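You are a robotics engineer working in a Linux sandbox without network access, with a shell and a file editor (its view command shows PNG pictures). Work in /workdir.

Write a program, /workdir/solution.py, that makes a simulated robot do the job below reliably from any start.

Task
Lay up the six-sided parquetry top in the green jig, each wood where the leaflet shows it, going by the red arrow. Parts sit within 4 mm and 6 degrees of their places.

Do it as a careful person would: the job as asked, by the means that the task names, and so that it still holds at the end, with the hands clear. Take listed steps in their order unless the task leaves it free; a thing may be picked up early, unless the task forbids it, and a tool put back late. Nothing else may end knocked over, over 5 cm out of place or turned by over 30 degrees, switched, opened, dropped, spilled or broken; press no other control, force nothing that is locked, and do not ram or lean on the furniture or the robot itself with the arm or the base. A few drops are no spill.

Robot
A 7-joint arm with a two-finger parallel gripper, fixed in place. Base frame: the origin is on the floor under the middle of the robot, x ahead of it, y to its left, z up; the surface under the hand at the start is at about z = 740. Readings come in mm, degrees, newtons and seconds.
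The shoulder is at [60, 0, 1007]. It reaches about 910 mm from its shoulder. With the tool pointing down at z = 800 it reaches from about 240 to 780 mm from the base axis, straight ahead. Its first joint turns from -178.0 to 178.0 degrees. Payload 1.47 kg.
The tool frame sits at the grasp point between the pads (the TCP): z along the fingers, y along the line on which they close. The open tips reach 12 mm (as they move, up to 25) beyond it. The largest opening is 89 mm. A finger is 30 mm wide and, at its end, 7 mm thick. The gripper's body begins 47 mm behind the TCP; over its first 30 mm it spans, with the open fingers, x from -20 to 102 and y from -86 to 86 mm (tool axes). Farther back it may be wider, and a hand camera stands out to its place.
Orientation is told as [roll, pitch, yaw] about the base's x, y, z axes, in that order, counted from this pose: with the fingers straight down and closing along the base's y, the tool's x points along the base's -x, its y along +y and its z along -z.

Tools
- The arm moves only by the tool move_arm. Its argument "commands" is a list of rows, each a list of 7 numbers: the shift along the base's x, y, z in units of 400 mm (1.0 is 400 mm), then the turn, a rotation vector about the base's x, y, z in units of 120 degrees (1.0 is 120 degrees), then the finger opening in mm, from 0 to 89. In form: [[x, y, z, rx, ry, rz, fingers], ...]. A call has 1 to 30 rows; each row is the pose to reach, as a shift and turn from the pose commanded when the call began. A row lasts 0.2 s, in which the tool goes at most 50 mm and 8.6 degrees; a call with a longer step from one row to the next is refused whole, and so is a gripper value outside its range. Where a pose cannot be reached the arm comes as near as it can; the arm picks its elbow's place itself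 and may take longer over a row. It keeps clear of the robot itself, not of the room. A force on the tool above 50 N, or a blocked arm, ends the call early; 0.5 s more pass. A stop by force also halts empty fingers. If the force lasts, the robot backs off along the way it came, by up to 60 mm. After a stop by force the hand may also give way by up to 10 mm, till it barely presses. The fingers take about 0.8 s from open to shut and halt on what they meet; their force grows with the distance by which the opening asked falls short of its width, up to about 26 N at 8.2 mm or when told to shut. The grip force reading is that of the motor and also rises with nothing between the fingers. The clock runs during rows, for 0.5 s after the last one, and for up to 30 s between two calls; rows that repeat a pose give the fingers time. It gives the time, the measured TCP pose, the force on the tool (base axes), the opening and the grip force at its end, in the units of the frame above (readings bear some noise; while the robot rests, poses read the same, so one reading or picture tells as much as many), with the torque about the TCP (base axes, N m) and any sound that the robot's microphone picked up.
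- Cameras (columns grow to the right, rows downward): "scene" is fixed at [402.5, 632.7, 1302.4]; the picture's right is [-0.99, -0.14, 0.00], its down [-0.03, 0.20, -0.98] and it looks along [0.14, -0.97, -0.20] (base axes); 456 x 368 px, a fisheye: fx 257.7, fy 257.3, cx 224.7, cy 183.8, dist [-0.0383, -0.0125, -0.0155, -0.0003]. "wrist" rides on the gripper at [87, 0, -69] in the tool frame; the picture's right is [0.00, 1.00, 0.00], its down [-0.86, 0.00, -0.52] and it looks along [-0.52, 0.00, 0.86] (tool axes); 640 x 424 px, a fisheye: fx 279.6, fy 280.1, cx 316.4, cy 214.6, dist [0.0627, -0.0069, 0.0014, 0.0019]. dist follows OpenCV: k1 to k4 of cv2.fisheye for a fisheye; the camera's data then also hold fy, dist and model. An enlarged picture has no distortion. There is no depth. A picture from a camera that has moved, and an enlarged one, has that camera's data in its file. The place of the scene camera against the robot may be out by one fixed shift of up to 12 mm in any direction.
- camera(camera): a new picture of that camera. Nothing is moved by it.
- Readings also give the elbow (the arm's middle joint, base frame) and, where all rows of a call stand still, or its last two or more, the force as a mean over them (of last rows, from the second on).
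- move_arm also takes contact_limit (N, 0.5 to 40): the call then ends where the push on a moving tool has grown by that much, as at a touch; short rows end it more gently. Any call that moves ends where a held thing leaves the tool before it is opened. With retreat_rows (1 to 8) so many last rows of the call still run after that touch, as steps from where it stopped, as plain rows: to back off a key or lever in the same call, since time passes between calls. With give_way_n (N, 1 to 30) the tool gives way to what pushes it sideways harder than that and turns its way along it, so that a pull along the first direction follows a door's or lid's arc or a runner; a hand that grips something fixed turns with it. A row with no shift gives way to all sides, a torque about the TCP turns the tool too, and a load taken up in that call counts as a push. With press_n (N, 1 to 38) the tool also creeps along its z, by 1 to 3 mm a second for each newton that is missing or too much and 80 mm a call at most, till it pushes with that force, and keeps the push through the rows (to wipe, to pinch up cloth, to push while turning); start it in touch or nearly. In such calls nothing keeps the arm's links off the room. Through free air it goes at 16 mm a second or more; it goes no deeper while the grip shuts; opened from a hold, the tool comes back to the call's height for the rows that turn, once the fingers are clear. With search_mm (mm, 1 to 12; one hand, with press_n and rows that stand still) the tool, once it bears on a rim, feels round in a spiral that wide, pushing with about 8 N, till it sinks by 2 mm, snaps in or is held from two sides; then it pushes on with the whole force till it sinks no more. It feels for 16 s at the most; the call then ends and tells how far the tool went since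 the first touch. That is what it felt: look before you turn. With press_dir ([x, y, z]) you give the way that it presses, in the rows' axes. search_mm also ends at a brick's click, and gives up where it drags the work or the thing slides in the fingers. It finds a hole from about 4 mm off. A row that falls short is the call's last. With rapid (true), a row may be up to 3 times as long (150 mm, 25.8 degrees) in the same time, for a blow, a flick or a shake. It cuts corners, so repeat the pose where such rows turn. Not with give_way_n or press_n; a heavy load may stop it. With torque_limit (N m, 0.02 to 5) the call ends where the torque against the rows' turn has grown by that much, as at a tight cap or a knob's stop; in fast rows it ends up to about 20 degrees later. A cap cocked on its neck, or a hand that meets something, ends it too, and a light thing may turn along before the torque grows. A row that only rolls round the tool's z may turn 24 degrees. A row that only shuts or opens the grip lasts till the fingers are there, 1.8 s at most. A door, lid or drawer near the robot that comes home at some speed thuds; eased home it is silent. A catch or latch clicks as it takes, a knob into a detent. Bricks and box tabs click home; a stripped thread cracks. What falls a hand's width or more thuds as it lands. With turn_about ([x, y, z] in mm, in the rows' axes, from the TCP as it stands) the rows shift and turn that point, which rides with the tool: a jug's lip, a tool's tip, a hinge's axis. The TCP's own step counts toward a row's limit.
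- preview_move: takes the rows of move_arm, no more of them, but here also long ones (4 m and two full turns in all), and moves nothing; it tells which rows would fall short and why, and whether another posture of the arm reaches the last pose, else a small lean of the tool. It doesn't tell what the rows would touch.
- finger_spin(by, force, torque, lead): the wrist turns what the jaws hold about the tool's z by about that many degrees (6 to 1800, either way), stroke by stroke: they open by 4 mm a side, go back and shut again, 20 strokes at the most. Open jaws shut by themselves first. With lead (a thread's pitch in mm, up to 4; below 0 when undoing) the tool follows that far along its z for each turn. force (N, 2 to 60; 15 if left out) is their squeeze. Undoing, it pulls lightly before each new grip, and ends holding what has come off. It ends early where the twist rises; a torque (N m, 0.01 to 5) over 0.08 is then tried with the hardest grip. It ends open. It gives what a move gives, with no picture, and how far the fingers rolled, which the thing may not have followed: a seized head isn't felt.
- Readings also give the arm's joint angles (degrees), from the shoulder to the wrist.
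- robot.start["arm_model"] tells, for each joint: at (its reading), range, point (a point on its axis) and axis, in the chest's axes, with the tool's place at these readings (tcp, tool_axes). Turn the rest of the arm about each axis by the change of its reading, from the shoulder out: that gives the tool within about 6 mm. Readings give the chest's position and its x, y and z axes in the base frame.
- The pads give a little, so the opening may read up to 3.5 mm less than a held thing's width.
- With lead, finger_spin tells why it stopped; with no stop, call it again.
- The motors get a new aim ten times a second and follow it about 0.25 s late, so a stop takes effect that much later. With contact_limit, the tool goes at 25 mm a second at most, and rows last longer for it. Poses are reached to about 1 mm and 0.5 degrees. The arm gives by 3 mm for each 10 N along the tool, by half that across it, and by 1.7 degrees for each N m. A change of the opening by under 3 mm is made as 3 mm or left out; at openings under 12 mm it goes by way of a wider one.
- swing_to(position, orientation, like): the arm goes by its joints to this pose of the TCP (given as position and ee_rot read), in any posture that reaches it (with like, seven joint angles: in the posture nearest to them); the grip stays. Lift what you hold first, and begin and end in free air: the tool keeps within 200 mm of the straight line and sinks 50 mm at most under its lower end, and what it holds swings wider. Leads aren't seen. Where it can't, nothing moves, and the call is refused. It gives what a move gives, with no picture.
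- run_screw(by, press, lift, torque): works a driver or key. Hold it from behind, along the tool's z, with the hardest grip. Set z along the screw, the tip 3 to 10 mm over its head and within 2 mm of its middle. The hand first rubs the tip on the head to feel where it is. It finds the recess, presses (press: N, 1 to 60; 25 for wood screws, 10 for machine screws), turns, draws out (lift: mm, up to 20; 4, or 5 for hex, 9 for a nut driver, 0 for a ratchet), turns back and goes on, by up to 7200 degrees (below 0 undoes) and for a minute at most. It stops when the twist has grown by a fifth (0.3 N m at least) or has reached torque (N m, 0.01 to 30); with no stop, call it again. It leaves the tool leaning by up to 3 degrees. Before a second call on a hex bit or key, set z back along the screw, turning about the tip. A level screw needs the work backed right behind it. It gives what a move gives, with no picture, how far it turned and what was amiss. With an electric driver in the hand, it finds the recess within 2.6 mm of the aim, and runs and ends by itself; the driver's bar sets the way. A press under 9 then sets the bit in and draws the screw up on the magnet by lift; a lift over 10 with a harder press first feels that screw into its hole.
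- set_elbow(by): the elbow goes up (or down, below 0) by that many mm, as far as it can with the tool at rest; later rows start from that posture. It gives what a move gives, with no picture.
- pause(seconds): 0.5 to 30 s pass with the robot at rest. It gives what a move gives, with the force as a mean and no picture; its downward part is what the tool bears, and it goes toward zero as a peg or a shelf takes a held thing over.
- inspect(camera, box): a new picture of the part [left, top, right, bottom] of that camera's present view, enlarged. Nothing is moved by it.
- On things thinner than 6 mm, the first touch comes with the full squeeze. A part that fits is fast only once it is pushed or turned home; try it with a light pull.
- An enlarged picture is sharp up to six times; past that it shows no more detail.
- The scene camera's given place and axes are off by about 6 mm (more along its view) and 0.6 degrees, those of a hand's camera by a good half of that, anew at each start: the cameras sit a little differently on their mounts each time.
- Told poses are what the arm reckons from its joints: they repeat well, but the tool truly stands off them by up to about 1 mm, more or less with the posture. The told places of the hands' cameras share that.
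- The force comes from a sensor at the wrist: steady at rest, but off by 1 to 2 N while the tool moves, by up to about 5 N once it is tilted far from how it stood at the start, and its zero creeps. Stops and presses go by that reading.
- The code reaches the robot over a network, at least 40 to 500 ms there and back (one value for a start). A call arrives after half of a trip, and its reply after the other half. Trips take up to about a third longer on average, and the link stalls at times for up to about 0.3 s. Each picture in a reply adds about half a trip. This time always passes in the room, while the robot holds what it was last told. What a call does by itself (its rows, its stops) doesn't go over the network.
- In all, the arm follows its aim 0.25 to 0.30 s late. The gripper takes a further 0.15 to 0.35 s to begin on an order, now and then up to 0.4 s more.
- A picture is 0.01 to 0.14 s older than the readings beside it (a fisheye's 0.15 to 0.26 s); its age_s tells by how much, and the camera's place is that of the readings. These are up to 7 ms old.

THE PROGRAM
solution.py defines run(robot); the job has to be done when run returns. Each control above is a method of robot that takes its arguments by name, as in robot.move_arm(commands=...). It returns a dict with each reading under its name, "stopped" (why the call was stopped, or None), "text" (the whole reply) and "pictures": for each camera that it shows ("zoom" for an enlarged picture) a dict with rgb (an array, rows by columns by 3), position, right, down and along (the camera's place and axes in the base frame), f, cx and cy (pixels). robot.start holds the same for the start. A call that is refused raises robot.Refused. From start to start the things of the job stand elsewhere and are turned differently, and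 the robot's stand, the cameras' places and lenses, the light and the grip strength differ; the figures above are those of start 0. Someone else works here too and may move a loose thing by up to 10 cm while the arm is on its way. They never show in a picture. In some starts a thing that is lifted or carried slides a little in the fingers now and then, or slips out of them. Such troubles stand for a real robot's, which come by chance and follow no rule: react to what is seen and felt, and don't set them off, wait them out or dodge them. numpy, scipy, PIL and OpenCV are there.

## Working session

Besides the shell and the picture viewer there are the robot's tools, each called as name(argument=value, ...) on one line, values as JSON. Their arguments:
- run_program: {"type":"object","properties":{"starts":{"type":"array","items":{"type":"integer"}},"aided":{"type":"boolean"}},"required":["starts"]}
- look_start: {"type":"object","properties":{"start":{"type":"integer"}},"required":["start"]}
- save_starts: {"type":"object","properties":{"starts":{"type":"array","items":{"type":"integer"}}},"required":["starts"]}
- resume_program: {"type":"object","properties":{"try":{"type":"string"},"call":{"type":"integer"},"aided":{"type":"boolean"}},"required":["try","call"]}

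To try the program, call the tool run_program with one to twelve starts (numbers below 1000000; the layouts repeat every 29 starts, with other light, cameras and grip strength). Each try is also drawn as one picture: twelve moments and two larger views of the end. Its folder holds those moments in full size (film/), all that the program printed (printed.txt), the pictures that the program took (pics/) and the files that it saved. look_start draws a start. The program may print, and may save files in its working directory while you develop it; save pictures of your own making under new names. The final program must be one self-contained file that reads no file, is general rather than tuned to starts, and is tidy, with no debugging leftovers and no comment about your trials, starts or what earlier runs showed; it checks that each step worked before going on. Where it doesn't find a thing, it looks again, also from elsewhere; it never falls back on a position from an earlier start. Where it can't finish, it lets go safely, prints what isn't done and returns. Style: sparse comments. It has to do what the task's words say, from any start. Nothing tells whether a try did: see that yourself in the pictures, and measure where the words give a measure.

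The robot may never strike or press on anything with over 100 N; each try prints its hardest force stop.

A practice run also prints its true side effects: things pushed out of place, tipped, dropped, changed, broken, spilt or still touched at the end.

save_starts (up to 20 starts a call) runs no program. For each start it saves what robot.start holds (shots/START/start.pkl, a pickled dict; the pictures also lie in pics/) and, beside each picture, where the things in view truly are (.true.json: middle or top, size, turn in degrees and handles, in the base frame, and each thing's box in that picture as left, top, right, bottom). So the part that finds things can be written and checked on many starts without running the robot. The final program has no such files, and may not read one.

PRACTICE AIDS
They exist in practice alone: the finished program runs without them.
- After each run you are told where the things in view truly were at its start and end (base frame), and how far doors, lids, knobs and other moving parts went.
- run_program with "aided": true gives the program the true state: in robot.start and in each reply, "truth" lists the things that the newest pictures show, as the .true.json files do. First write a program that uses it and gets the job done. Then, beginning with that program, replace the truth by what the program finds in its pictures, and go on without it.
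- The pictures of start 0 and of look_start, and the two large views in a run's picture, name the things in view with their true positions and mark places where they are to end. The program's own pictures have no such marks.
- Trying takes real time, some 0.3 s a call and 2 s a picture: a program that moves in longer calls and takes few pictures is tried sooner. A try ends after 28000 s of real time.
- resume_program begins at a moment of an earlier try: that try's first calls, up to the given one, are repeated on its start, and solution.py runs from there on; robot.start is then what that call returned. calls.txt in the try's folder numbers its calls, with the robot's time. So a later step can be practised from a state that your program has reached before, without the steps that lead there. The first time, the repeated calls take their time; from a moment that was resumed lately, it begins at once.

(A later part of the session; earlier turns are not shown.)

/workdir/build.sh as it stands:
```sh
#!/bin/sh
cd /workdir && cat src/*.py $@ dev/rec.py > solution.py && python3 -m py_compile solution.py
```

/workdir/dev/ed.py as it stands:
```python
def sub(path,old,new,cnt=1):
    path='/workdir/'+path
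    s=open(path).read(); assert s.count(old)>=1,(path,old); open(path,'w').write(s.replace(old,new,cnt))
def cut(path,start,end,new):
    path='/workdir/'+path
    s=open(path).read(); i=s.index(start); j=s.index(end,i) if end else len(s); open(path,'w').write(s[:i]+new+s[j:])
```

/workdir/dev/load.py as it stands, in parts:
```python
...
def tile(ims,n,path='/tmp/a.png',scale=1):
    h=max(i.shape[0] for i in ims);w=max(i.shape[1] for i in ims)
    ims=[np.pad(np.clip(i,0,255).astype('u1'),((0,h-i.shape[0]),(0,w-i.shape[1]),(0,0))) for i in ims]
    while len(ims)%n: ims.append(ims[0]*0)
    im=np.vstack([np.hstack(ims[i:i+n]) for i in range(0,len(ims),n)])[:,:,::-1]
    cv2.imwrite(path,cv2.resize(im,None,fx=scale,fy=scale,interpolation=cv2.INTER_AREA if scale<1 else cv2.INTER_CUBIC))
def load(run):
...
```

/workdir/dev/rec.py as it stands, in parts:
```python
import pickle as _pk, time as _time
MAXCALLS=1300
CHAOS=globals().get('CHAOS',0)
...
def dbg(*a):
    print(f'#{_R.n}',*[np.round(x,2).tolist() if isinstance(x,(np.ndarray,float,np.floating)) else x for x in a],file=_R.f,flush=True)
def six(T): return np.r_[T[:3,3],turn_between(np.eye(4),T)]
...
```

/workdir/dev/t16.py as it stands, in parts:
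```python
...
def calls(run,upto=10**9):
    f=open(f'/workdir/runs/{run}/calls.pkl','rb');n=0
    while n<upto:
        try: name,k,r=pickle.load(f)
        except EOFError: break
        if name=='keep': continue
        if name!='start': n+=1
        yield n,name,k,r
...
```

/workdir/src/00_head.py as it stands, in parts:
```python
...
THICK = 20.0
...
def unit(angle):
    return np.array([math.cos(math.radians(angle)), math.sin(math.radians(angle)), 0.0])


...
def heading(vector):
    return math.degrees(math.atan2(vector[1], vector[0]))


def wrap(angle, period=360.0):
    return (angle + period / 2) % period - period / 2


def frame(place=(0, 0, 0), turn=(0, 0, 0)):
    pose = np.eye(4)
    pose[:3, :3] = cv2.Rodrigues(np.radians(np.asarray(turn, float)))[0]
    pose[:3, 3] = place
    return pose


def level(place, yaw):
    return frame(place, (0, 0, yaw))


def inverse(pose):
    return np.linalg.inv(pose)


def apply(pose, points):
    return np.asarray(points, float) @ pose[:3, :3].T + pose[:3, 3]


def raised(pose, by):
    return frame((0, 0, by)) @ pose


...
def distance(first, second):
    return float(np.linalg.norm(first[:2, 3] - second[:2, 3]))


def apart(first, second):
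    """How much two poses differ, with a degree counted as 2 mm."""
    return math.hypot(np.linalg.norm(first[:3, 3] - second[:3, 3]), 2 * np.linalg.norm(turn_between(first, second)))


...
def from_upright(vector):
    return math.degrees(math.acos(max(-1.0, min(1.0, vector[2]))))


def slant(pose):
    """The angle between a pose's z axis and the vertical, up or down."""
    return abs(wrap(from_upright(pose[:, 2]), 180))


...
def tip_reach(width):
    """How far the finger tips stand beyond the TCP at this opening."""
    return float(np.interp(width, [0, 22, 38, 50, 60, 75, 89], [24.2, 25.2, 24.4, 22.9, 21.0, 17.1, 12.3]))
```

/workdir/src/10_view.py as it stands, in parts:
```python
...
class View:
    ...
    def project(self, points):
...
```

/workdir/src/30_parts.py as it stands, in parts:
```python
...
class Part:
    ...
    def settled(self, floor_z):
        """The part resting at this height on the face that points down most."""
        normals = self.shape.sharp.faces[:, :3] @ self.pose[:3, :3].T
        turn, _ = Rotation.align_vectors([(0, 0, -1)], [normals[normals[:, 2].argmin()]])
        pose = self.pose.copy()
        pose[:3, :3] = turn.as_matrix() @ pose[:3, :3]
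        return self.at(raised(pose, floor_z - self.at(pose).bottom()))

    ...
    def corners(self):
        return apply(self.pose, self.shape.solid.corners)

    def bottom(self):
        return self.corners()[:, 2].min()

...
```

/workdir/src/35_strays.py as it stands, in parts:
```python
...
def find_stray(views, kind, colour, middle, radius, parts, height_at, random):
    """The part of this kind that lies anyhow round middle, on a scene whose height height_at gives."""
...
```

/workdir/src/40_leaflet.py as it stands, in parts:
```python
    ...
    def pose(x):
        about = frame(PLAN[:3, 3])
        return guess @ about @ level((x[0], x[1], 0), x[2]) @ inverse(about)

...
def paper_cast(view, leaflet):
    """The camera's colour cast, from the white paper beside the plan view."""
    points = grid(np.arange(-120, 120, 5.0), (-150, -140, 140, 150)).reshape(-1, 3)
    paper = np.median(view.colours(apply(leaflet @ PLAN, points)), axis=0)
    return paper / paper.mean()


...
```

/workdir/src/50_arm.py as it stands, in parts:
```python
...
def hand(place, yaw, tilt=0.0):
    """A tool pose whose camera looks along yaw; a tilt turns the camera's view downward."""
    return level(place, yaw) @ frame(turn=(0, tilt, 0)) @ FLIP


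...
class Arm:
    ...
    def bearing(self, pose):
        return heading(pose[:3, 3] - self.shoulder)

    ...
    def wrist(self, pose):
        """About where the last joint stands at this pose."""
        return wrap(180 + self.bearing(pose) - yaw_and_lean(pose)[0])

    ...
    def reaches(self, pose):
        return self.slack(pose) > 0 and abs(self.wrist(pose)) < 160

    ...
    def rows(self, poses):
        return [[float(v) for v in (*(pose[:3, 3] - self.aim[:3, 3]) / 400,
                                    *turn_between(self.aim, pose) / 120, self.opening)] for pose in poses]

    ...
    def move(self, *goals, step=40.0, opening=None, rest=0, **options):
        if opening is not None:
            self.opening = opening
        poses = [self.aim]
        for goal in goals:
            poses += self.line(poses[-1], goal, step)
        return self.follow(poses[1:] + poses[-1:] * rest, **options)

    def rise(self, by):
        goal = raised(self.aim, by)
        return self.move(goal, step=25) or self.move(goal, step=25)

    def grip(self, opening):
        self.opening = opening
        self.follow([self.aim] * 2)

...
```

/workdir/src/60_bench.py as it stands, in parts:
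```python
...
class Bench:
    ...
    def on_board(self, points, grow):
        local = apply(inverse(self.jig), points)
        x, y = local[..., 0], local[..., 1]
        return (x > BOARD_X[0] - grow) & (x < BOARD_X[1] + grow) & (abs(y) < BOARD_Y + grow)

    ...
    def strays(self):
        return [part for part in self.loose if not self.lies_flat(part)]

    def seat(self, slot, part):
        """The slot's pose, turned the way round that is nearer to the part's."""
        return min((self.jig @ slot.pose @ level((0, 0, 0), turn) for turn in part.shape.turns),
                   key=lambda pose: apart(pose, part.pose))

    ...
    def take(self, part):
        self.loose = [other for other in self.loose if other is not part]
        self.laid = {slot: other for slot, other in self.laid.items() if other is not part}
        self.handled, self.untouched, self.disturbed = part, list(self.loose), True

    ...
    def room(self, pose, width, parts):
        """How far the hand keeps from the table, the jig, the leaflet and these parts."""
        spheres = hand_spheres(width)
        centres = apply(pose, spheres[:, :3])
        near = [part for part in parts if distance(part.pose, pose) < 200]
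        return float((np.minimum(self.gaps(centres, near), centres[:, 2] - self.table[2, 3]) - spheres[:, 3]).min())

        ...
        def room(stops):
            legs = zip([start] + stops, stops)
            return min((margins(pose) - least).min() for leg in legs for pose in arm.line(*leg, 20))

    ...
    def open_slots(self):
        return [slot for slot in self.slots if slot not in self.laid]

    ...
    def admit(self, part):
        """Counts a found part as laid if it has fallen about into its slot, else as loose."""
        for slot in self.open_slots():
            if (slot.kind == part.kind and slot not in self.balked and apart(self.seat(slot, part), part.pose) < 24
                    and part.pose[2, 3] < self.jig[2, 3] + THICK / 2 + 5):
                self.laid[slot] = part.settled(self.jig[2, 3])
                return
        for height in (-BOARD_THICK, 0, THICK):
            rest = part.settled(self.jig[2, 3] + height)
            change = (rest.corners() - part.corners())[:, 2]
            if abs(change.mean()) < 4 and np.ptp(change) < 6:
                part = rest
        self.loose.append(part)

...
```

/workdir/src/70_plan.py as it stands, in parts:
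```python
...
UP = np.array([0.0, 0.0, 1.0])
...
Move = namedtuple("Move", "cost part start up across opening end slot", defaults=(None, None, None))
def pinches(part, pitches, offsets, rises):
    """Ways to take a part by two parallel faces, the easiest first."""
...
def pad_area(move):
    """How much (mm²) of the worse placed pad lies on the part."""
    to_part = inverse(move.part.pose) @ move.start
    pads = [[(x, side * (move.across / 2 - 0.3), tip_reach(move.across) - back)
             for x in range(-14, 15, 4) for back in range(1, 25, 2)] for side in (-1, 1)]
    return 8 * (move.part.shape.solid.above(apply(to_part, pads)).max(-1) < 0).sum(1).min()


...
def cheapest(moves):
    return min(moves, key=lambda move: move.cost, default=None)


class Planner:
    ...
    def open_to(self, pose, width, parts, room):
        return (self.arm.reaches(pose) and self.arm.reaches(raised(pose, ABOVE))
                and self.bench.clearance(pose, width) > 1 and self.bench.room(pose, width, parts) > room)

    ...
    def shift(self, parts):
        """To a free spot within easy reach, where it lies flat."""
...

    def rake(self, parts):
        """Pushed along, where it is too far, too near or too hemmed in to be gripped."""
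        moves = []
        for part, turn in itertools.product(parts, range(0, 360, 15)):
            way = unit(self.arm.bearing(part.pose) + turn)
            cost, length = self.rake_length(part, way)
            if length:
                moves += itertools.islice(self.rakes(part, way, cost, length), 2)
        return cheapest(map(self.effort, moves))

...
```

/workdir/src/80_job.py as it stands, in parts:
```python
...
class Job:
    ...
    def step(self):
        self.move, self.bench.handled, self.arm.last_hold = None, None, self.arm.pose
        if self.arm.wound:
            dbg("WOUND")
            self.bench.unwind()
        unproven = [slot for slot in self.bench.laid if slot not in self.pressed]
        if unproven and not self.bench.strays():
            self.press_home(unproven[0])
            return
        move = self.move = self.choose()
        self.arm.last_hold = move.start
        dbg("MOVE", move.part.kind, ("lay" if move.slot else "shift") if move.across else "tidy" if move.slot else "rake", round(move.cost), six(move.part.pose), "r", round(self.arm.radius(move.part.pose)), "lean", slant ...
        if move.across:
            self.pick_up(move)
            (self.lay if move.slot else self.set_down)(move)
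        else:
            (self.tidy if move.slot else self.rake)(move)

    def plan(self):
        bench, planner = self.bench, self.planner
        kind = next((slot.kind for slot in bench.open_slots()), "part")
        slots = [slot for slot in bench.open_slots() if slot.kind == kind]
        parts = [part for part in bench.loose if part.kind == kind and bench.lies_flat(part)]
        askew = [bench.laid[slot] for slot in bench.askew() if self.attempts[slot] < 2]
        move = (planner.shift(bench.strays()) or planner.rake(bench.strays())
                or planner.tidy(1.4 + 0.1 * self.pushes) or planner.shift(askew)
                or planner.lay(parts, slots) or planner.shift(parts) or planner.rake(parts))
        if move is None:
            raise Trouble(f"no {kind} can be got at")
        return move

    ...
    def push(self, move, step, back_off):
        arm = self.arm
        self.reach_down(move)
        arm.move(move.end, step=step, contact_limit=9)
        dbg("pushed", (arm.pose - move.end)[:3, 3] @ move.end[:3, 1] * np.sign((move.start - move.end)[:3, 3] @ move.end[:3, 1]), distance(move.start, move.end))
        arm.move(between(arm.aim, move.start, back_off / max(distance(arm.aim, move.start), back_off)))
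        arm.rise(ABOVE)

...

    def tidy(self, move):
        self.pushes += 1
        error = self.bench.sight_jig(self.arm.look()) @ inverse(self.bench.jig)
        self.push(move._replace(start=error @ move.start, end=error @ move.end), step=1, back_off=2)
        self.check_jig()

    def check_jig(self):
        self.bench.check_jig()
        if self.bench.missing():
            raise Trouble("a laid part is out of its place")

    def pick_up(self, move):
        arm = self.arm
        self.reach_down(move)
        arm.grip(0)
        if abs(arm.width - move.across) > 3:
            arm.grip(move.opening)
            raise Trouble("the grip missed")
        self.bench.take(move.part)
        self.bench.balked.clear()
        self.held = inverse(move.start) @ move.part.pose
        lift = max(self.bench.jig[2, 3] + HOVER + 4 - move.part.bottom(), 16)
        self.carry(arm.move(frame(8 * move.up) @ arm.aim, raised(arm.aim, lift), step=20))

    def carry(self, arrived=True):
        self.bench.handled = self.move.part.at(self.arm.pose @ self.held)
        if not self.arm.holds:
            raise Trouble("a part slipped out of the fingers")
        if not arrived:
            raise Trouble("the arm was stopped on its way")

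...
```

```bash
cd /workdir && cat > dev/w1.py <<'E'
exec(open('/workdir/dev/load.py').read())
def restore(run,n):
    K,V=load(run)
    class R:
        start=pickle.load(open(f'/workdir/runs/{run}/calls.pkl','rb'))[2]; Refused=Exception
    job=Job(R); arm,bench=job.arm,job.bench
    cal=[k for k in K if k['tag']=='cal'][-1]; arm.mount,bench.jig=cal['M'],cal['J']; bench.leaflet=[k for k in K if k['tag']=='leaf'][-1]['L']
    s=[k for k in K if k['tag']=='stray' and k['n']<=n][-1]
    bench.slots=[Part(k,p) for k,p,_ in s['slots']]; bench.loose=[Part(k,p) for k,p in s['loose']]
    for k,p in s['laid']:
        bench.laid[min(bench.slots,key=lambda q:distance(bench.jig@q.pose,p))]=Part(k,p)
    bench.table_spots=[apply(bench.jig,(x,y,0)) for x in (-150,250) for y in (-400,400)]
    arm.pose=arm.aim=s['view'](arm.mount).tool
    return job,K,V
if __name__=='__main__':
    job,K,V=restore('028_start71',436); M=job.arm.mount
    ims=[]
    for n in (432,434,436,440,460,488):
        v=V[n](M); c=v.project(np.array([280,505,770.])).astype(int); im=np.pad(v.rgb,((120,120),(120,120),(0,0)))
        ims.append(im[c[1]:c[1]+240,c[0]:c[0]+240])
    tile(ims,3,scale=1.7)
E
python3 dev/w1.py; cat src/35*
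```

```text
# ---------------------------------------------------------------- parts that have fallen

class Sighting:
    """A picture made ready to judge many poses of a part at once."""

    def __init__(self, view, colour, parts):
        self.view = view
        smooth = cv2.GaussianBlur(view.rgb, (0, 0), 1.2)
        dx, dy = cv2.Sobel(smooth, -1, 1, 0), cv2.Sobel(smooth, -1, 0, 1)
        edges = cv2.Canny(np.int16(dx), np.int16(dy), 14, 30, L2gradient=True) > 0
        runs = 90 + np.degrees(np.arctan2(2 * (dx * dy).sum(2), (dx * dx - dy * dy).sum(2))) / 2
        blanks = [np.uint8(~edges | (abs(wrap(runs - way, 180)) > 16)) for way in range(0, 180, 15)]
        self.gaps = np.array([cv2.distanceTransform(blank, cv2.DIST_L2, 3) for blank in blanks])
        self.wood = likeness(smooth, colour)
        self.cover = np.zeros(edges.shape, np.float32)
        for part in parts:
            top = apply(part.pose, part.shape.ring(0, THICK / 2))
            cv2.fillConvexPoly(self.cover, np.int32(view.project(top).clip(-9999, 9999)), top[:, 2].min() - 3)

    def cells(self, pixels):
        cells = (pixels + 0.5).clip(0, np.array(self.cover.shape[::-1]) - 1).astype(int)
        return cells[..., 1], cells[..., 0]

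    def edges(self, solid, facing, turns, places, within):
        """For each pose and edge point: its weight, its pixel and how well it shows."""
        view, some = self.view, slice(1, None, 3)
        arms, ways = (rows[some] @ turns.transpose(0, 2, 1) for rows in (solid.points, solid.ways))
        points = places[:, None] + arms
        eye = np.einsum("nij,ni->nj", turns, view.eye - places)
        weights = np.isin((solid.above(eye) > 0)[:, solid.sides[some]].sum(-1), facing) / np.sqrt(solid.lengths[some])
        pixels = view.project(points)
        step = view.project(points + ways) - pixels
        way = np.rint(np.degrees(np.arctan2(step[..., 1], step[..., 0])) / 15).astype(int) % 12
        cells = self.cells(pixels)
        gaps = self.gaps[(way, *cells)] * np.linalg.norm(eye, axis=1, keepdims=True) / view.focal[0]
        return weights, pixels, np.where(points[..., 2] < self.cover[cells], 0.5, 1 / (1 + (gaps / within) ** 2))

    def judge(self, shape, turns, places, within):
        """From 0 to 1 for each pose: how well its edges and its colour show."""
        models = [(shape.sharp, (1, 2))] if within > 1.8 else [(shape.solid, 1), (shape.sharp, 2)]
        weights, pixels, shown = map(np.hstack, zip(*(self.edges(*model, turns, places, within) for model in models)))
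        middle = self.view.project(places)[:, None]
        wood = self.wood[self.cells(middle + 0.7 * (pixels - middle))].mean(1)
        return np.average(shown, 1, weights) * np.minimum(0.3 + wood, 1)


def find_stray(views, kind, colour, middle, radius, parts, height_at, random):
    """The part of this kind that lies anyhow round middle, on a scene whose height height_at gives."""
    shape = shape_of(kind)
    sightings = [Sighting(view, colour, parts) for view in views]
    span = np.arange(-radius - 80, radius + 80, 2.0)
    heights = np.float32(height_at(grid(middle[0] + span, middle[1] + span)))

    def sunk(turns, places):
        core = places[:, None] + 0.85 * shape.sharp.points[::3] @ turns.transpose(0, 2, 1)
        return sample(heights, (core[..., :2] - middle[:2] - span[0]) / 2) - core[..., 2]

    def judge(turns, places, within):
        shown = np.mean([sighting.judge(shape, turns, places, within) for sighting in sightings], axis=0)
        return shown - sunk(turns, places).clip(0, 8).mean(1) / 10

    def guesses(count):
        places = middle + random.uniform(-radius, radius, (4 * count, 3)) * (1, 1, 0)
        wood = np.mean([each.wood[each.cells(each.view.project(places))] for each in sightings], axis=0)
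        places = places[random.choice(len(places), count, p=(wood ** 3 + 1e-9) / (wood ** 3 + 1e-9).sum())]
        leans = random.normal(size=(count, 3)) * random.choice([0, 0, 10, 20, 30, 70], (count, 1))
        leans[::12] = (90, 0, 0) if kind == "strip" else 90 * unit(30)
        turns = (Rotation.from_euler("z", random.uniform(0, 360, (count, 1)), degrees=True)
                 * Rotation.from_rotvec(leans * random.choice([-1, 1], (count, 1)), degrees=True)).as_matrix()
        places[:, 2] += sunk(turns, places).max(1) + 1.5
        return turns, places, judge(turns, places, 4)

    def refine(turns, places, within, rounds):
        scores = judge(turns, places, within)
        for _ in range(rounds):
            steps = within * random.normal(size=(len(places), 6)) * random.uniform(0.1, 1.2, (len(places), 1))
            new_turns = Rotation.from_rotvec(2.5 * steps[:, 3:], degrees=True).as_matrix() @ turns
            new_places = places + steps[:, :3]
            new_scores = judge(new_turns, new_places, within)
            better = new_scores > scores
            turns[better], places[better], scores[better] = new_turns[better], new_places[better], new_scores[better]
        return turns, places, scores

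    turns, places, scores = map(np.concatenate, zip(*(guesses(3000) for _ in range(12))))
    for count, rolls, within, rounds in ((1500, 1, 4, 12), (600, 1, 3, 25), (150, 1, 2, 40),
                                         (5, 12, 1.6, 70), (12, 1, 1, 150)):
        best = np.argsort(-scores)[:count]
        rolled = turns[best, None] @ [frame(turn=(360 * k / rolls, 0, 0))[:3, :3] for k in range(rolls)]
        turns, places, scores = refine(rolled.reshape(-1, 3, 3), places[best].repeat(rolls, 0), within, rounds)
    pose = frame(places[scores.argmax()])
    pose[:3, :3] = turns[scores.argmax()]
    return Part(kind, pose if pose[2, 2] > 0 else pose @ frame(turn=(0, 180, 0)), scores.max())
```

View /tmp/a.png

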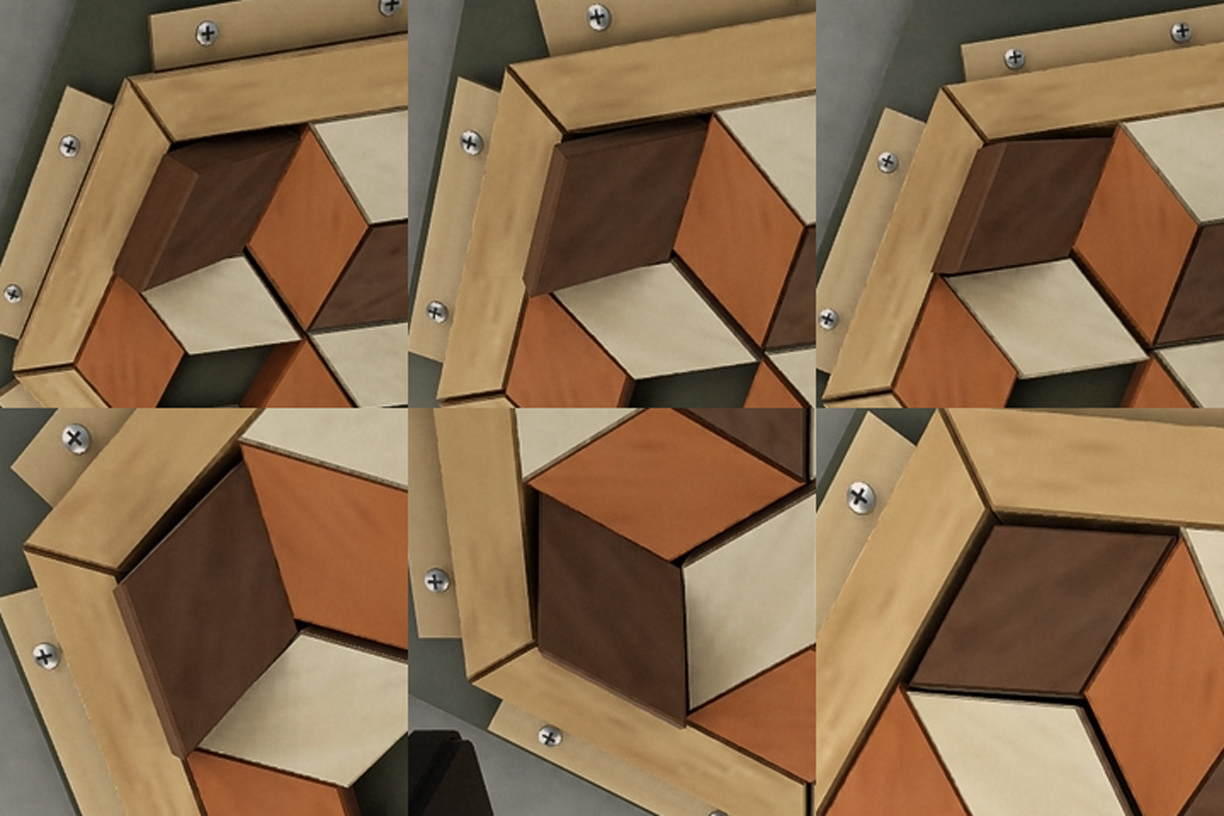

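```bash
cd /workdir && cat > dev/w2.py <<'E'
__name__='x'; exec(open('/workdir/dev/w1.py').read())
job,K,V=restore('028_start71',436); arm,bench,pl=job.arm,job.bench,job.planner; M=arm.mount
s=[k for k in K if k['tag']=='stray' and k['n']==436][0]; lf=[k for k in K if k['tag']=='leaf'][-1]; cast=paper_cast(lf['view'](M),lf['L'])
views=[V[n](M) for n in (432,434,436)]
for v in views: v.rgb=np.float32(v.rgb/cast)
p=find_stray(views,'walnut',s['colour'],s['middle'],110,bench.others(),bench.height_at,bench.random); bench.admit(p)
print(six(p.pose),p.merit,p.corners()[:,2].max()-bench.jig[2,3],p.bottom()-bench.jig[2,3])
pickle.dump(p.pose,open('/workdir/dev/w2.pkl','wb'))
ways=pinches(p,range(-50,51,10),(0,-8,8,-16,16,-26,26,-36,36),(0,3,6,10,16)); print(len(ways))
others=bench.others(p); rows=[]
for m in ways:
    r=min(bench.room(frame(b*m.up)@m.start,m.across+5,others) for b in (0,12))
    if r>0.5: rows.append((pad_area(m),round(r,1),arm.reaches(m.start),arm.reaches(raised(m.start,72)),round(arm.wrist(m.start)),round(slant(m.start)),round(m.cost)))
for r in sorted(rows)[::-1][:14]: print(r)
print(pl.shift([p]))
E
python3 dev/w2.py
```

```text
[280.48 505.28 770.21  24.67  18.18  14.18] 0.7714761678426267 39.1571283752038 3.06095579777309
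1980
(np.int64(72), 0.6, True, True, 86, 15, 35)
(np.int64(72), 0.6, True, True, 85, 15, 35)
(np.int64(72), 0.6, True, True, 85, 15, 27)
(np.int64(72), 0.6, True, True, -94, 15, 35)
(np.int64(72), 0.6, True, True, -95, 15, 35)
(np.int64(72), 0.6, True, True, -95, 15, 27)
(np.int64(48), 0.6, True, True, 87, 15, 43)
(np.int64(48), 0.6, True, True, -93, 15, 43)
(np.int64(32), 2.0, True, True, 86, 18, 53)
(np.int64(32), 2.0, True, True, 85, 18, 61)
(np.int64(32), 2.0, True, True, -94, 18, 53)
(np.int64(32), 2.0, True, True, -95, 18, 61)
(np.int64(32), 0.8, True, True, 80, 42, 103)
(np.int64(32), 0.8, True, True, -100, 42, 103)
None
```

```bash
cd /workdir && python3 - <<'E'
exec(open('dev/ed.py').read())
sub('src/70_plan.py','''    def rake(self, parts):
''','''    def press(self, parts):
        """Down on the high side of a part that sticks slantwise in a gap of the top."""
        moves, flush = [], self.bench.jig[2, 3] + THICK
        for part in parts:
            peak, facing = max(part.corners()[:, 2].max(), flush), self.arm.bearing(part.pose) + 180
            yaw = facing + wrap(heading(part.pose[:, 2]) + 90 - facing, 180)
            for spot in apply(part.pose, part.shape.face):
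                start = hand((*spot[:2], peak + 4 + tip_reach(0)), yaw)
                if self.bench.on_board(spot, 0) and self.arm.reaches(start):
                    moves.append(Move(2 * (peak - spot[2]), part, start, UP, None, 0, raised(start, flush - peak - 7)))
        return cheapest(map(self.effort, moves))

    def rake(self, parts):
''')
sub('src/80_job.py','''        move = (planner.shift(bench.strays()) or planner.rake(bench.strays())
''','''        move = (planner.shift(bench.strays()) or planner.rake(bench.strays()) or planner.press(bench.strays())
''')
sub('src/80_job.py','''        else:
            (self.tidy if move.slot else self.rake)(move)
''','''        elif move.slot:
            self.tidy(move)
        else:
            (self.rake if distance(move.start, move.end) > 1 else self.press_in)(move)
''')
sub('src/80_job.py','"tidy" if move.slot else "rake",','"tidy" if move.slot else "rake" if distance(move.start, move.end) > 1 else "PRESS",')
sub('src/80_job.py','''    def tidy(self, move):
''','''    def press_in(self, move):
        self.bench.take(move.part)
        self.bench.balked.clear()
        self.planner.failures.append(move.start)
        self.push(move, step=3, back_off=6)
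        self.check_jig()

    def tidy(self, move):
''')
E
cat > dev/wedge.py <<'E'

_insert=Job.insert
def _wedge(self, move, seat):
    arm,bench=self.arm,self.bench
    left=sum(s.kind==move.part.kind for s in bench.open_slots())
    done=self.__dict__.setdefault('wedged',set())
    if (move.part.kind=='walnut' or move.part.kind=='cherry' and left<=1) and (move.part.kind,left) not in done:
        done.add((move.part.kind,left)); rng=_R.rng
        off=rng.uniform(4,11)*unit(rng.uniform(0,360)); end=frame(off)@bench.jig@seat@level((0,0,0),rng.normal()*3)@inverse(self.held)
        self.carry(arm.move(raised(end,rng.uniform(24,42)),step=10,rest=1))
        dbg('WEDGE',move.part.kind,left,off)
        arm.grip(52); arm.rise(25); arm.grip(0); self.carry()
    return _insert(self,move,seat)
Job.insert=_wedge
E
./build.sh dev/wedge.py
```

```text
(no output)
```

run_program(starts=[71,73,60,62], aided=true)

```text
start 71: the program ran to its end; ended at 1653 s after 1022 calls; force stops 0; side effects: none; picture: runs/029_start71/film.png
truly, at the start (base frame, mm): mitred border strip middle [80.0, 458.0, 750.0], turned 38.0 degrees; mitred border strip middle [424.0, 574.0, 750.0], turned 151.0 degrees; mitred border strip middle [259.0, 659.0, 750.0], turned -43.0 degrees; mitred border strip middle [613.0, 414.0, 750.0], turned 147.0 degrees; mitred border strip middle [572.0, 111.0, 750.0], turned 105.0 degrees; mitred border strip middle [681.0, 324.0, 750.0], turned -147.0 degrees; maple lozenge middle [-116.0, 674.0, 750.0], turned -104.0 degrees; maple lozenge middle [66.0, 669.0, 750.0], turned -132.0 degrees; maple lozenge middle [486.0, 54.0, 750.0], turned 65.0 degrees; maple lozenge middle [206.0, 595.0, 750.0], turned 172.0 degrees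; cherry lozenge middle [527.0, 342.0, 750.0], turned -38.0 degrees; cherry lozenge middle [308.0, 177.0, 750.0], turned -87.0 degrees; cherry lozenge middle [435.0, 138.0, 750.0], turned 85.0 degrees; cherry lozenge middle [168.0, 810.0, 750.0], turned 47.0 degrees; walnut lozenge middle [216.0, 272.0, 750.0], turned -96.0 degrees; walnut lozenge middle [405.0, 340.0, 750.0], turned 61.0 degrees
truly, at the end (base frame, mm): mitred border strip middle [387.0, 465.0, 759.0], turned 105.0 degrees; mitred border strip middle [278.0, 356.0, 759.0], turned -15.0 degrees; mitred border strip middle [238.0, 505.0, 759.0], turned -135.0 degrees; mitred border strip middle [214.0, 418.0, 759.0], turned -75.0 degrees; mitred border strip middle [324.0, 528.0, 759.0], turned 165.0 degrees; mitred border strip middle [364.0, 379.0, 759.0], turned 45.0 degrees; maple lozenge middle [252.0, 394.0, 759.0], turned 135.0 degrees; maple lozenge middle [349.0, 490.0, 759.0], turned 135.0 degrees; maple lozenge middle [329.0, 414.0, 759.0], turned 136.0 degrees; maple lozenge middle [273.0, 469.0, 759.0], turned 137.0 degrees; cherry lozenge middle [290.0, 404.0, 759.0], turned -105.0 degrees; cherry lozenge middle [367.0, 424.0, 759.0], turned -105.0 degrees; cherry lozenge middle [312.0, 479.0, 759.0], turned 75.0 degrees; cherry lozenge middle [235.0, 459.0, 759.0], turned 76.0 degrees; walnut lozenge middle [339.0, 451.0, 759.0], turned -164.0 degrees; walnut lozenge middle [405.0, 340.0, 750.0], turned 61.0 degrees
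Stopped because nothing leads any further. Not laid: 2 walnut.

start 73: the program ran to its end; ended at 1028 s after 630 calls; force stops 0; side effects: none; picture: runs/029_start73/film.png
truly, at the start (base frame, mm): mitred border strip middle [750.0, 247.0, 750.0], turned 66.0 degrees; mitred border strip middle [453.0, 169.0, 750.0], turned 81.0 degrees; mitred border strip middle [674.0, 352.0, 750.0], turned 109.0 degrees; mitred border strip middle [592.0, -250.0, 750.0], turned -94.0 degrees; mitred border strip middle [684.0, -195.0, 750.0], turned -80.0 degrees; mitred border strip middle [494.0, -545.0, 750.0], turned -119.0 degrees; maple lozenge middle [631.0, 246.0, 750.0], turned 163.0 degrees; maple lozenge middle [368.0, 366.0, 750.0], turned -150.0 degrees; maple lozenge middle [322.0, -400.0, 750.0], turned 148.0 degrees; maple lozenge middle [542.0, 388.0, 750.0], turned 53.0 degrees; cherry lozenge middle [606.0, -437.0, 750.0], turned 163.0 degrees; cherry lozenge middle [318.0, -231.0, 750.0], turned -101.0 degrees; cherry lozenge middle [518.0, -242.0, 750.0], turned -43.0 degrees; cherry lozenge middle [643.0, -3.0, 750.0], turned 62.0 degrees; walnut lozenge middle [362.0, 133.0, 750.0], turned 68.0 degrees; walnut lozenge middle [413.0, -314.0, 750.0], turned -9.0 degrees
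truly, at the end (base frame, mm): mitred border strip middle [398.0, -5.0, 759.0], turned -120.0 degrees; mitred border strip middle [398.0, -95.0, 759.0], turned -60.0 degrees; mitred border strip middle [552.0, -5.0, 759.0], turned 120.0 degrees; mitred border strip middle [475.0, -139.0, 759.0], turned 0.0 degrees; mitred border strip middle [552.0, -95.0, 759.0], turned 60.0 degrees; mitred border strip middle [476.0, 39.0, 759.0], turned 180.0 degrees; maple lozenge middle [407.0, -50.0, 759.0], turned 90.0 degrees; maple lozenge middle [475.0, -11.0, 759.0], turned -90.0 degrees; maple lozenge middle [473.0, -88.0, 759.0], turned 90.0 degrees; maple lozenge middle [542.0, -50.0, 759.0], turned 90.0 degrees; cherry lozenge middle [502.0, -106.0, 769.0], turned -144.0 degrees; cherry lozenge middle [509.0, -30.0, 759.0], turned 30.0 degrees; cherry lozenge middle [441.0, 9.0, 759.0], turned 29.0 degrees; cherry lozenge middle [440.0, -68.0, 759.0], turned 30.0 degrees; walnut lozenge middle [362.0, 133.0, 750.0], turned 68.0 degrees; walnut lozenge middle [424.0, -308.0, 750.0], turned -33.0 degrees
Stopped because nothing leads any further. Not laid: 1 cherry, 4 walnut.

start 60: the program ran to its end; ended at 953 s after 574 calls; force stops 0; side effects: none; picture: runs/029_start60/film.png
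truly, at the start (base frame, mm): mitred border strip middle [657.0, 294.0, 750.0], turned -137.0 degrees; mitred border strip middle [514.0, 184.0, 750.0], turned -6.0 degrees; mitred border strip middle [424.0, 417.0, 750.0], turned 91.0 degrees; mitred border strip middle [510.0, -255.0, 750.0], turned -102.0 degrees; mitred border strip middle [590.0, -498.0, 750.0], turned -7.0 degrees; mitred border strip middle [675.0, -393.0, 750.0], turned -177.0 degrees; maple lozenge middle [553.0, 116.0, 750.0], turned -178.0 degrees; maple lozenge middle [305.0, 140.0, 750.0], turned 114.0 degrees; maple lozenge middle [392.0, -248.0, 750.0], turned -179.0 degrees; maple lozenge middle [399.0, 162.0, 750.0], turned -119.0 degrees; cherry lozenge middle [603.0, -141.0, 750.0], turned 58.0 degrees; cherry lozenge middle [255.0, -98.0, 750.0], turned -120.0 degrees; cherry lozenge middle [286.0, -247.0, 750.0], turned -58.0 degrees; cherry lozenge middle [523.0, 398.0, 750.0], turned -141.0 degrees; walnut lozenge middle [212.0, 303.0, 750.0], turned -102.0 degrees; walnut lozenge middle [473.0, -371.0, 750.0], turned 179.0 degrees
truly, at the end (base frame, mm): mitred border strip middle [502.0, -5.0, 759.0], turned 120.0 degrees; mitred border strip middle [347.0, -94.0, 759.0], turned -60.0 degrees; mitred border strip middle [503.0, -94.0, 759.0], turned 60.0 degrees; mitred border strip middle [425.0, -139.0, 759.0], turned 0.0 degrees; mitred border strip middle [348.0, -5.0, 759.0], turned -120.0 degrees; mitred border strip middle [425.0, 40.0, 759.0], turned -180.0 degrees; maple lozenge middle [357.0, -50.0, 759.0], turned 90.0 degrees; maple lozenge middle [426.0, -89.0, 759.0], turned 90.0 degrees; maple lozenge middle [494.0, -50.0, 759.0], turned 90.0 degrees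; maple lozenge middle [427.0, -11.0, 759.0], turned -91.0 degrees; cherry lozenge middle [460.0, -31.0, 759.0], turned -150.0 degrees; cherry lozenge middle [394.0, 6.0, 768.0], turned 34.0 degrees; cherry lozenge middle [460.0, -108.0, 759.0], turned 32.0 degrees; cherry lozenge middle [391.0, -69.0, 759.0], turned -150.0 degrees; walnut lozenge middle [212.0, 303.0, 750.0], turned -102.0 degrees; walnut lozenge middle [473.0, -371.0, 750.0], turned 179.0 degrees
Stopped because nothing leads any further. Not laid: 1 cherry, 4 walnut.

start 62: the program ran to its end; ended at 1382 s after 853 calls; force stops 0; side effects: none; picture: runs/029_start62/film.png
truly, at the start (base frame, mm): mitred border strip middle [811.0, 303.0, 750.0], turned 133.0 degrees; mitred border strip middle [670.0, 240.0, 750.0], turned 107.0 degrees; mitred border strip middle [675.0, 360.0, 750.0], turned -32.0 degrees; mitred border strip middle [570.0, -255.0, 750.0], turned -83.0 degrees; mitred border strip middle [639.0, -292.0, 750.0], turned -78.0 degrees; mitred border strip middle [548.0, -511.0, 750.0], turned 150.0 degrees; maple lozenge middle [513.0, 366.0, 750.0], turned -108.0 degrees; maple lozenge middle [474.0, 163.0, 750.0], turned -145.0 degrees; maple lozenge middle [354.0, -356.0, 750.0], turned 40.0 degrees; maple lozenge middle [654.0, 16.0, 750.0], turned -29.0 degrees; cherry lozenge middle [515.0, -400.0, 750.0], turned 116.0 degrees; cherry lozenge middle [297.0, -206.0, 750.0], turned 166.0 degrees; cherry lozenge middle [381.0, -222.0, 750.0], turned 91.0 degrees; cherry lozenge middle [420.0, 305.0, 750.0], turned -81.0 degrees; walnut lozenge middle [324.0, 178.0, 750.0], turned 143.0 degrees; walnut lozenge middle [471.0, -201.0, 750.0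], turned -96.0 degrees
truly, at the end (base frame, mm): mitred border strip middle [398.0, 45.0, 759.0], turned -120.0 degrees; mitred border strip middle [552.0, -45.0, 759.0], turned 60.0 degrees; mitred border strip middle [475.0, 90.0, 759.0], turned -180.0 degrees; mitred border strip middle [398.0, -44.0, 759.0], turned -60.0 degrees; mitred border strip middle [475.0, -89.0, 759.0], turned 0.0 degrees; mitred border strip middle [552.0, 45.0, 759.0], turned 120.0 degrees; maple lozenge middle [406.0, 0.0, 759.0], turned -90.0 degrees; maple lozenge middle [476.0, -40.0, 759.0], turned -90.0 degrees; maple lozenge middle [474.0, 37.0, 759.0], turned 92.0 degrees; maple lozenge middle [543.0, 0.0, 759.0], turned 89.0 degrees; cherry lozenge middle [441.0, 59.0, 759.0], turned -150.0 degrees; cherry lozenge middle [441.0, -20.0, 759.0], turned -150.0 degrees; cherry lozenge middle [509.0, -59.0, 759.0], turned -150.0 degrees; cherry lozenge middle [509.0, 18.0, 759.0], turned -151.0 degrees; walnut lozenge middle [509.0, -21.0, 759.0], turned -30.0 degrees; walnut lozenge middle [442.0, -59.0, 759.0], turned -29.0 degrees
Stopped because nothing leads any further. Not laid: 1 walnut.
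```

```bash
cd /workdir && cat > wl.sh <<'E'
#!/bin/sh
for f in /workdir/runs/$1*/log.txt; do echo "== $f" | sed 's/.*runs.//'; sed -n '/WEDGE/,$p' $f | grep -E "WEDGE|MOVE|STRAY|TROUBLE|GONE" | grep -v "slipped out" | sed -E 's/ true .*//; s/MOVE (.)[a-z]* ([a-zA-Z]*) ([0-9]*) .*/\1-\2 \3/; s/STRAY [a-z]* ([0-9.]*) \[[-0-9.]*, [-0-9.]*, ([0-9]*).*tilt ([0-9]*).*/stray(\1 z\2 t\3)/; s/^(#[0-9]*) WEDGE (.)[a-z]* (.).*/\n\1 W\2\3/; s/TROUBLE //' | sed -E '/PRESS| W/!s/^#[0-9]* //' | tr '\n' ';' | sed 's/;;/\n/g'; echo; done
E
chmod +x wl.sh; ./wl.sh 029
```

```text
029_start60/log.txt
;#349 Wc1;stray(0.87 z768 t38);#364 c-PRESS 21;a laid part is out of its place;stray(0.84 z768 t37);#383 c-PRESS 22;a laid part is out of its place;stray(0.84 z768 t36);#402 c-PRESS 30;a laid part is out of its place;stray(0.83 z768 t36);#421 c-PRESS 32;a laid part is out of its place;stray(0.83 z767 t36);#440 c-PRESS 42;a laid part is out of its place;stray(0.8 z768 t36);#459 c-PRESS 45;a laid part is out of its place;stray(0.83 z768 t37);#478 c-PRESS 48;a laid part is out of its place;stray(0.83 z768 t36);#497 c-PRESS 52;a laid part is out of its place;stray(0.8 z768 t36);#516 c-PRESS 52;a laid part is out of its place;stray(0.82 z768 t36);#536 c-PRESS 58;a laid part is out of its place;stray(0.84 z768 t37);#555 c-PRESS 60;a laid part is out of its place;stray(0.82 z768 t36);
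029_start62/log.txt
;#347 Wc1;stray(0.72 z768 t44);c-shift 48;m-tidy 21;m-tidy 20;c-lay 17;m-tidy 21;w-lay 14
#432 Ww4;stray(0.72 z761 t5);m-tidy 20;m-tidy 20;w-lay 18
#479 Ww3;stray(0.73 z769 t30);#494 w-PRESS 22;a laid part is out of its place;stray(0.72 z768 t35);#513 w-PRESS 23;a laid part is out of its place;stray(0.73 z766 t32);#532 w-PRESS 23;c-tidy 20;c-tidy 20;w-lay 20
#571 Ww2;stray(0.73 z778 t2);w-shift 19;w-lay 17;w-lay 21
#628 Ww1;stray(0.78 z770 t31);#643 w-PRESS 25;a laid part is out of its place;stray(0.69 z760 t10);stray(0.73 z769 t36);#663 w-PRESS 26;a laid part is out of its place;stray(0.69 z769 t33);#682 w-PRESS 25;a laid part is out of its place;stray(0.71 z767 t37);#701 w-PRESS 37;a laid part is out of its place;stray(0.68 z767 t35);#720 w-PRESS 39;a laid part is out of its place;stray(0.68 z768 t37);#739 w-PRESS 42;a laid part is out of its place;stray(0.7 z767 t34);#758 w-PRESS 53;a laid part is out of its place;stray(0.68 z768 t35);#777 w-PRESS 54;a laid part is out of its place;stray(0.7 z767 t34);#796 w-PRESS 55;a laid part is out of its place;stray(0.69 z767 t35);#815 w-PRESS 56;a laid part is out of its place;stray(0.7 z766 t36);#834 w-PRESS 56;a laid part is out of its place;stray(0.69 z767 t35);
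029_start71/log.txt
;#441 Wc1;stray(0.76 z767 t89);c-shift 63;c-lay 19;w-lay 14
#498 Ww4;stray(0.76 z770 t30);#513 w-PRESS 26;a walnut did not seat;stray(0.72 z767 t36);#537 w-PRESS 27;a laid part is out of its place;stray(0.71 z767 t35);#556 w-PRESS 26;a walnut did not seat;stray(0.79 z767 t33);#580 w-PRESS 31;a walnut did not seat;stray(0.75 z770 t29);#604 w-PRESS 38;a laid part is out of its place;stray(0.72 z767 t35);#623 w-PRESS 34;a laid part is out of its place;stray(0.69 z767 t35);#642 w-PRESS 30;a laid part is out of its place;stray(0.75 z767 t34);#661 w-PRESS 45;a laid part is out of its place;stray(0.69 z766 t32);#680 w-PRESS 44;m-tidy 22;c-tidy 24;c-tidy 21;c-tidy 21;w-lay 19
#740 Ww3;stray(0.71 z763 t12);#755 w-PRESS 23;c-tidy 22;c-tidy 22;w-lay 21;stray(0.86 z750 t2);w-lay 26
#812 Ww2;stray(0.8 z770 t27);#827 w-PRESS 26;a walnut did not seat;stray(0.78 z769 t30);#851 w-PRESS 27;a walnut did not seat;stray(0.78 z770 t28);#875 w-PRESS 29;a walnut did not seat;stray(0.74 z771 t30);#899 w-PRESS 35;a walnut did not seat;stray(0.73 z769 t29);#923 w-PRESS 39;a walnut did not seat;stray(0.67 z770 t30);#947 w-PRESS 36;a walnut did not seat;stray(0.76 z769 t31);#971 w-PRESS 42;a walnut did not seat;stray(0.74 z770 t32);#998 w-PRESS 45;a walnut did not seat;stray(0.76 z769 t28);
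029_start73/log.txt
;#405 Wc1;stray(0.8 z769 t41);#420 c-PRESS 25;a laid part is out of its place;stray(0.78 z767 t40);#439 c-PRESS 26;a laid part is out of its place;stray(0.82 z767 t39);#458 c-PRESS 29;a laid part is out of its place;stray(0.8 z768 t39);#477 c-PRESS 32;a laid part is out of its place;stray(0.82 z768 t39);#496 c-PRESS 45;a laid part is out of its place;stray(0.81 z768 t40);#515 c-PRESS 47;a laid part is out of its place;stray(0.79 z768 t39);#534 c-PRESS 52;a laid part is out of its place;stray(0.83 z768 t42);#553 c-PRESS 55;a laid part is out of its place;stray(0.81 z769 t43);#572 c-PRESS 56;a laid part is out of its place;stray(0.84 z769 t43);#591 c-PRESS 65;a laid part is out of its place;stray(0.81 z769 t43);#611 c-PRESS 59;a laid part is out of its place;stray(0.78 z769 t43);
```

```bash
cd /workdir && cat > dev/w3.py <<'E'
__name__='x'; exec(open('/workdir/dev/w1.py').read())
import re
out=[]
for run in ('028_start71','029_start60','029_start62','029_start71','029_start73'):
    L=open(f'/workdir/runs/{run}/log.txt').read()
    ns=[436] if run[2]=='8' else [int(m[1]) for m in re.finditer(r'WEDGE.*?#(\d+) STRAY',L,re.S)]+[int(re.findall(r'#(\d+) STRAY',L)[-1])]
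    for n in ns:
        job,K,V=restore(run,n); bench=job.bench; M=job.arm.mount
        s=[k for k in K if k['tag']=='stray' and k['n']==n][0]; lf=[k for k in K if k['tag']=='leaf'][-1]; cast=paper_cast(lf['view'](M),lf['L'])
        views=[k['view'](M) for k in K if k['tag']=='sview' and k['n']<=n][-3:]
        for v in views: v.rgb=np.float32(v.rgb/cast)
        p=find_stray(views,s['kind'],s['colour'],s['middle'],110,bench.others(),bench.height_at,bench.random)
        out.append((run,n,p.kind,p.pose))
pickle.dump(out,open('/workdir/dev/w3.pkl','wb'))
E
cat > dev/w4.py <<'E'
__name__='x'; exec(open('/workdir/dev/w1.py').read())
for run,n,kind,pose in pickle.load(open('/workdir/dev/w3.pkl','rb')):
    job,K,V=restore(run,n); bench,arm=job.bench,job.arm; p=Part(kind,pose); others=[q for q in bench.others() if distance(q.pose,pose)<100]; best={}
    for m in pinches(p,range(-20,21,5),range(-20,21,4),[0]):
        if abs(arm.wrist(m.start))>90: continue
        while (r:=bench.room(m.start,m.across+5,others))<0: m=m._replace(start=frame((0.1-r)*m.up)@m.start)
        k=round(from_upright(m.up)); a=int(pad_area(m))
        if a>best.get(k,(0,))[0]: best[k]=(a,round(slant(m.start)),round(m.cost))
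    print(run,n,'tilt',round(slant(pose)),'peak',round(p.corners()[:,2].max()-bench.jig[2,3]-20),'bottom',round(p.bottom()-bench.jig[2,3]),best)
E
python3 dev/w3.py; python3 dev/w4.py
```

```text
028_start71 436 tilt 31 peak 19 bottom 3 {15: (80, 15, 15)}
029_start60 359 tilt 38 peak 19 bottom 0 {19: (24, 19, 19)}
029_start60 569 tilt 37 peak 19 bottom 0 {16: (40, 16, 16)}
029_start62 357 tilt 43 peak 20 bottom -1 {19: (240, 28, 43)}
029_start62 443 tilt 6 peak 7 bottom -1 {1: (64, 1, 1), 5: (8, 5, 5)}
029_start62 489 tilt 30 peak 19 bottom 3 {16: (80, 16, 16)}
029_start62 581 tilt 5 peak 22 bottom 18 {4: (272, 20, 28), 5: (272, 20, 29)}
029_start62 638 tilt 32 peak 22 bottom 2 {12: (128, 12, 12)}
029_start62 848 tilt 36 peak 18 bottom -1 {16: (32, 16, 24)}
029_start71 451 tilt 89 peak 18 bottom -1 {1: (576, 1, 5), 30: (192, 30, 34)}
029_start71 508 tilt 29 peak 20 bottom 4 {16: (80, 16, 16)}
029_start71 750 tilt 12 peak 9 bottom 1 {9: (8, 9, 9)}
029_start71 822 tilt 27 peak 20 bottom 4 {12: (128, 12, 12)}
029_start71 1017 tilt 29 peak 20 bottom 2 {12: (120, 12, 12)}
029_start73 415 tilt 40 peak 21 bottom 0 {17: (48, 17, 17)}
029_start73 625 tilt 42 peak 21 bottom 1 {20: (40, 20, 20)}
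```

```bash
cd /workdir && python3 - <<'E'
exec(open('dev/ed.py').read())
cut('src/70_plan.py','    def press(self, parts):','    def rake(self, parts):','''    def pluck(self, parts):
        """Straight up out of a gap in which it sticks slantwise, by what stands proud; the grip squares it up."""
        bench, moves = self.bench, []
        flush = bench.jig[2, 3] + THICK + 1
        for part, side, offset in itertools.product(parts, (1, -1), (0, -7, 7)):
            closing = min((side * part.pose[:3, :3] @ normal for normal, _ in part.shape.grips[:-1]),
                          key=lambda way: abs(way[2]))
            yaw = heading(closing) - 90
            edges = apply(level((0, 0, 0), -yaw) @ part.pose, part.shape.solid.points)
            x, y, _ = edges[edges[:, 2] > flush].T
            if len(x) < 10 or not bench.on_board(part.pose[:3, 3], 0):
                continue
            middle = (x.mean() + offset) * unit(yaw) + (y.min() + y.max()) / 2 * unit(yaw + 90)
            start, across = hand(middle + (0, 0, flush + tip_reach(part.shape.across)), yaw), part.shape.across
            if self.open_to(start, across + 14, bench.others(part), 0):
                moves.append(Move(abs(offset), part, start, UP, across, across + 14))
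        return cheapest(map(self.effort, filter(None, map(self.with_spot, moves))))

''')
sub('src/80_job.py','planner.shift(bench.strays()) or planner.rake(bench.strays()) or planner.press(bench.strays())','planner.shift(bench.strays()) or planner.pluck(bench.strays()) or planner.rake(bench.strays())')
sub('src/80_job.py','''        elif move.slot:
            self.tidy(move)
        else:
            (self.rake if distance(move.start, move.end) > 1 else self.press_in)(move)
''','''        else:
            (self.tidy if move.slot else self.rake)(move)
''')
sub('src/80_job.py','"tidy" if move.slot else "rake" if distance(move.start, move.end) > 1 else "PRESS",','"tidy" if move.slot else "rake",')
sub('src/80_job.py','("lay" if move.slot else "shift")','("lay" if move.slot else "PLUCK" if move.up is UP else "shift")')
cut('src/80_job.py','    def press_in(self, move):','    def tidy(self, move):','')
sub('src/80_job.py','''        if abs(arm.width - move.across) > 3:
''','''        if not move.across - 3 < arm.width < np.ptp(move.part.corners() @ move.start[:3, 1]) + 3:
''')
sub('src/60_bench.py','''        for slot in self.open_slots():
            if (slot.kind == part.kind and slot not in self.balked and apart(self.seat(slot, part), part.pose) < 24
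                    and part.pose[2, 3] < self.jig[2, 3] + THICK / 2 + 5):
                self.laid[slot] = part.settled(self.jig[2, 3])
                return
''','''        seated = part.settled(self.jig[2, 3])
        for slot in self.open_slots():
            if (slot.kind == part.kind and slot not in self.balked and apart(self.seat(slot, part), seated.pose) < 22
                    and slant(part.pose) < 16 and part.pose[2, 3] < seated.pose[2, 3] + 5):
                self.laid[slot] = seated
                return
''')
sub('dev/rec.py','MAXCALLS=1300','MAXCALLS=2500')
sub('dev/wedge.py',"set())","Counter())")
sub('dev/wedge.py',"(move.part.kind,left) not in done","done[move.part.kind,left]<3")
sub('dev/wedge.py',"done.add((move.part.kind,left))","done[move.part.kind,left]+=1")
sub('wl.sh','PRESS','PLUCK')
E
./build.sh dev/wedge.py
```

```text
(no output)
```

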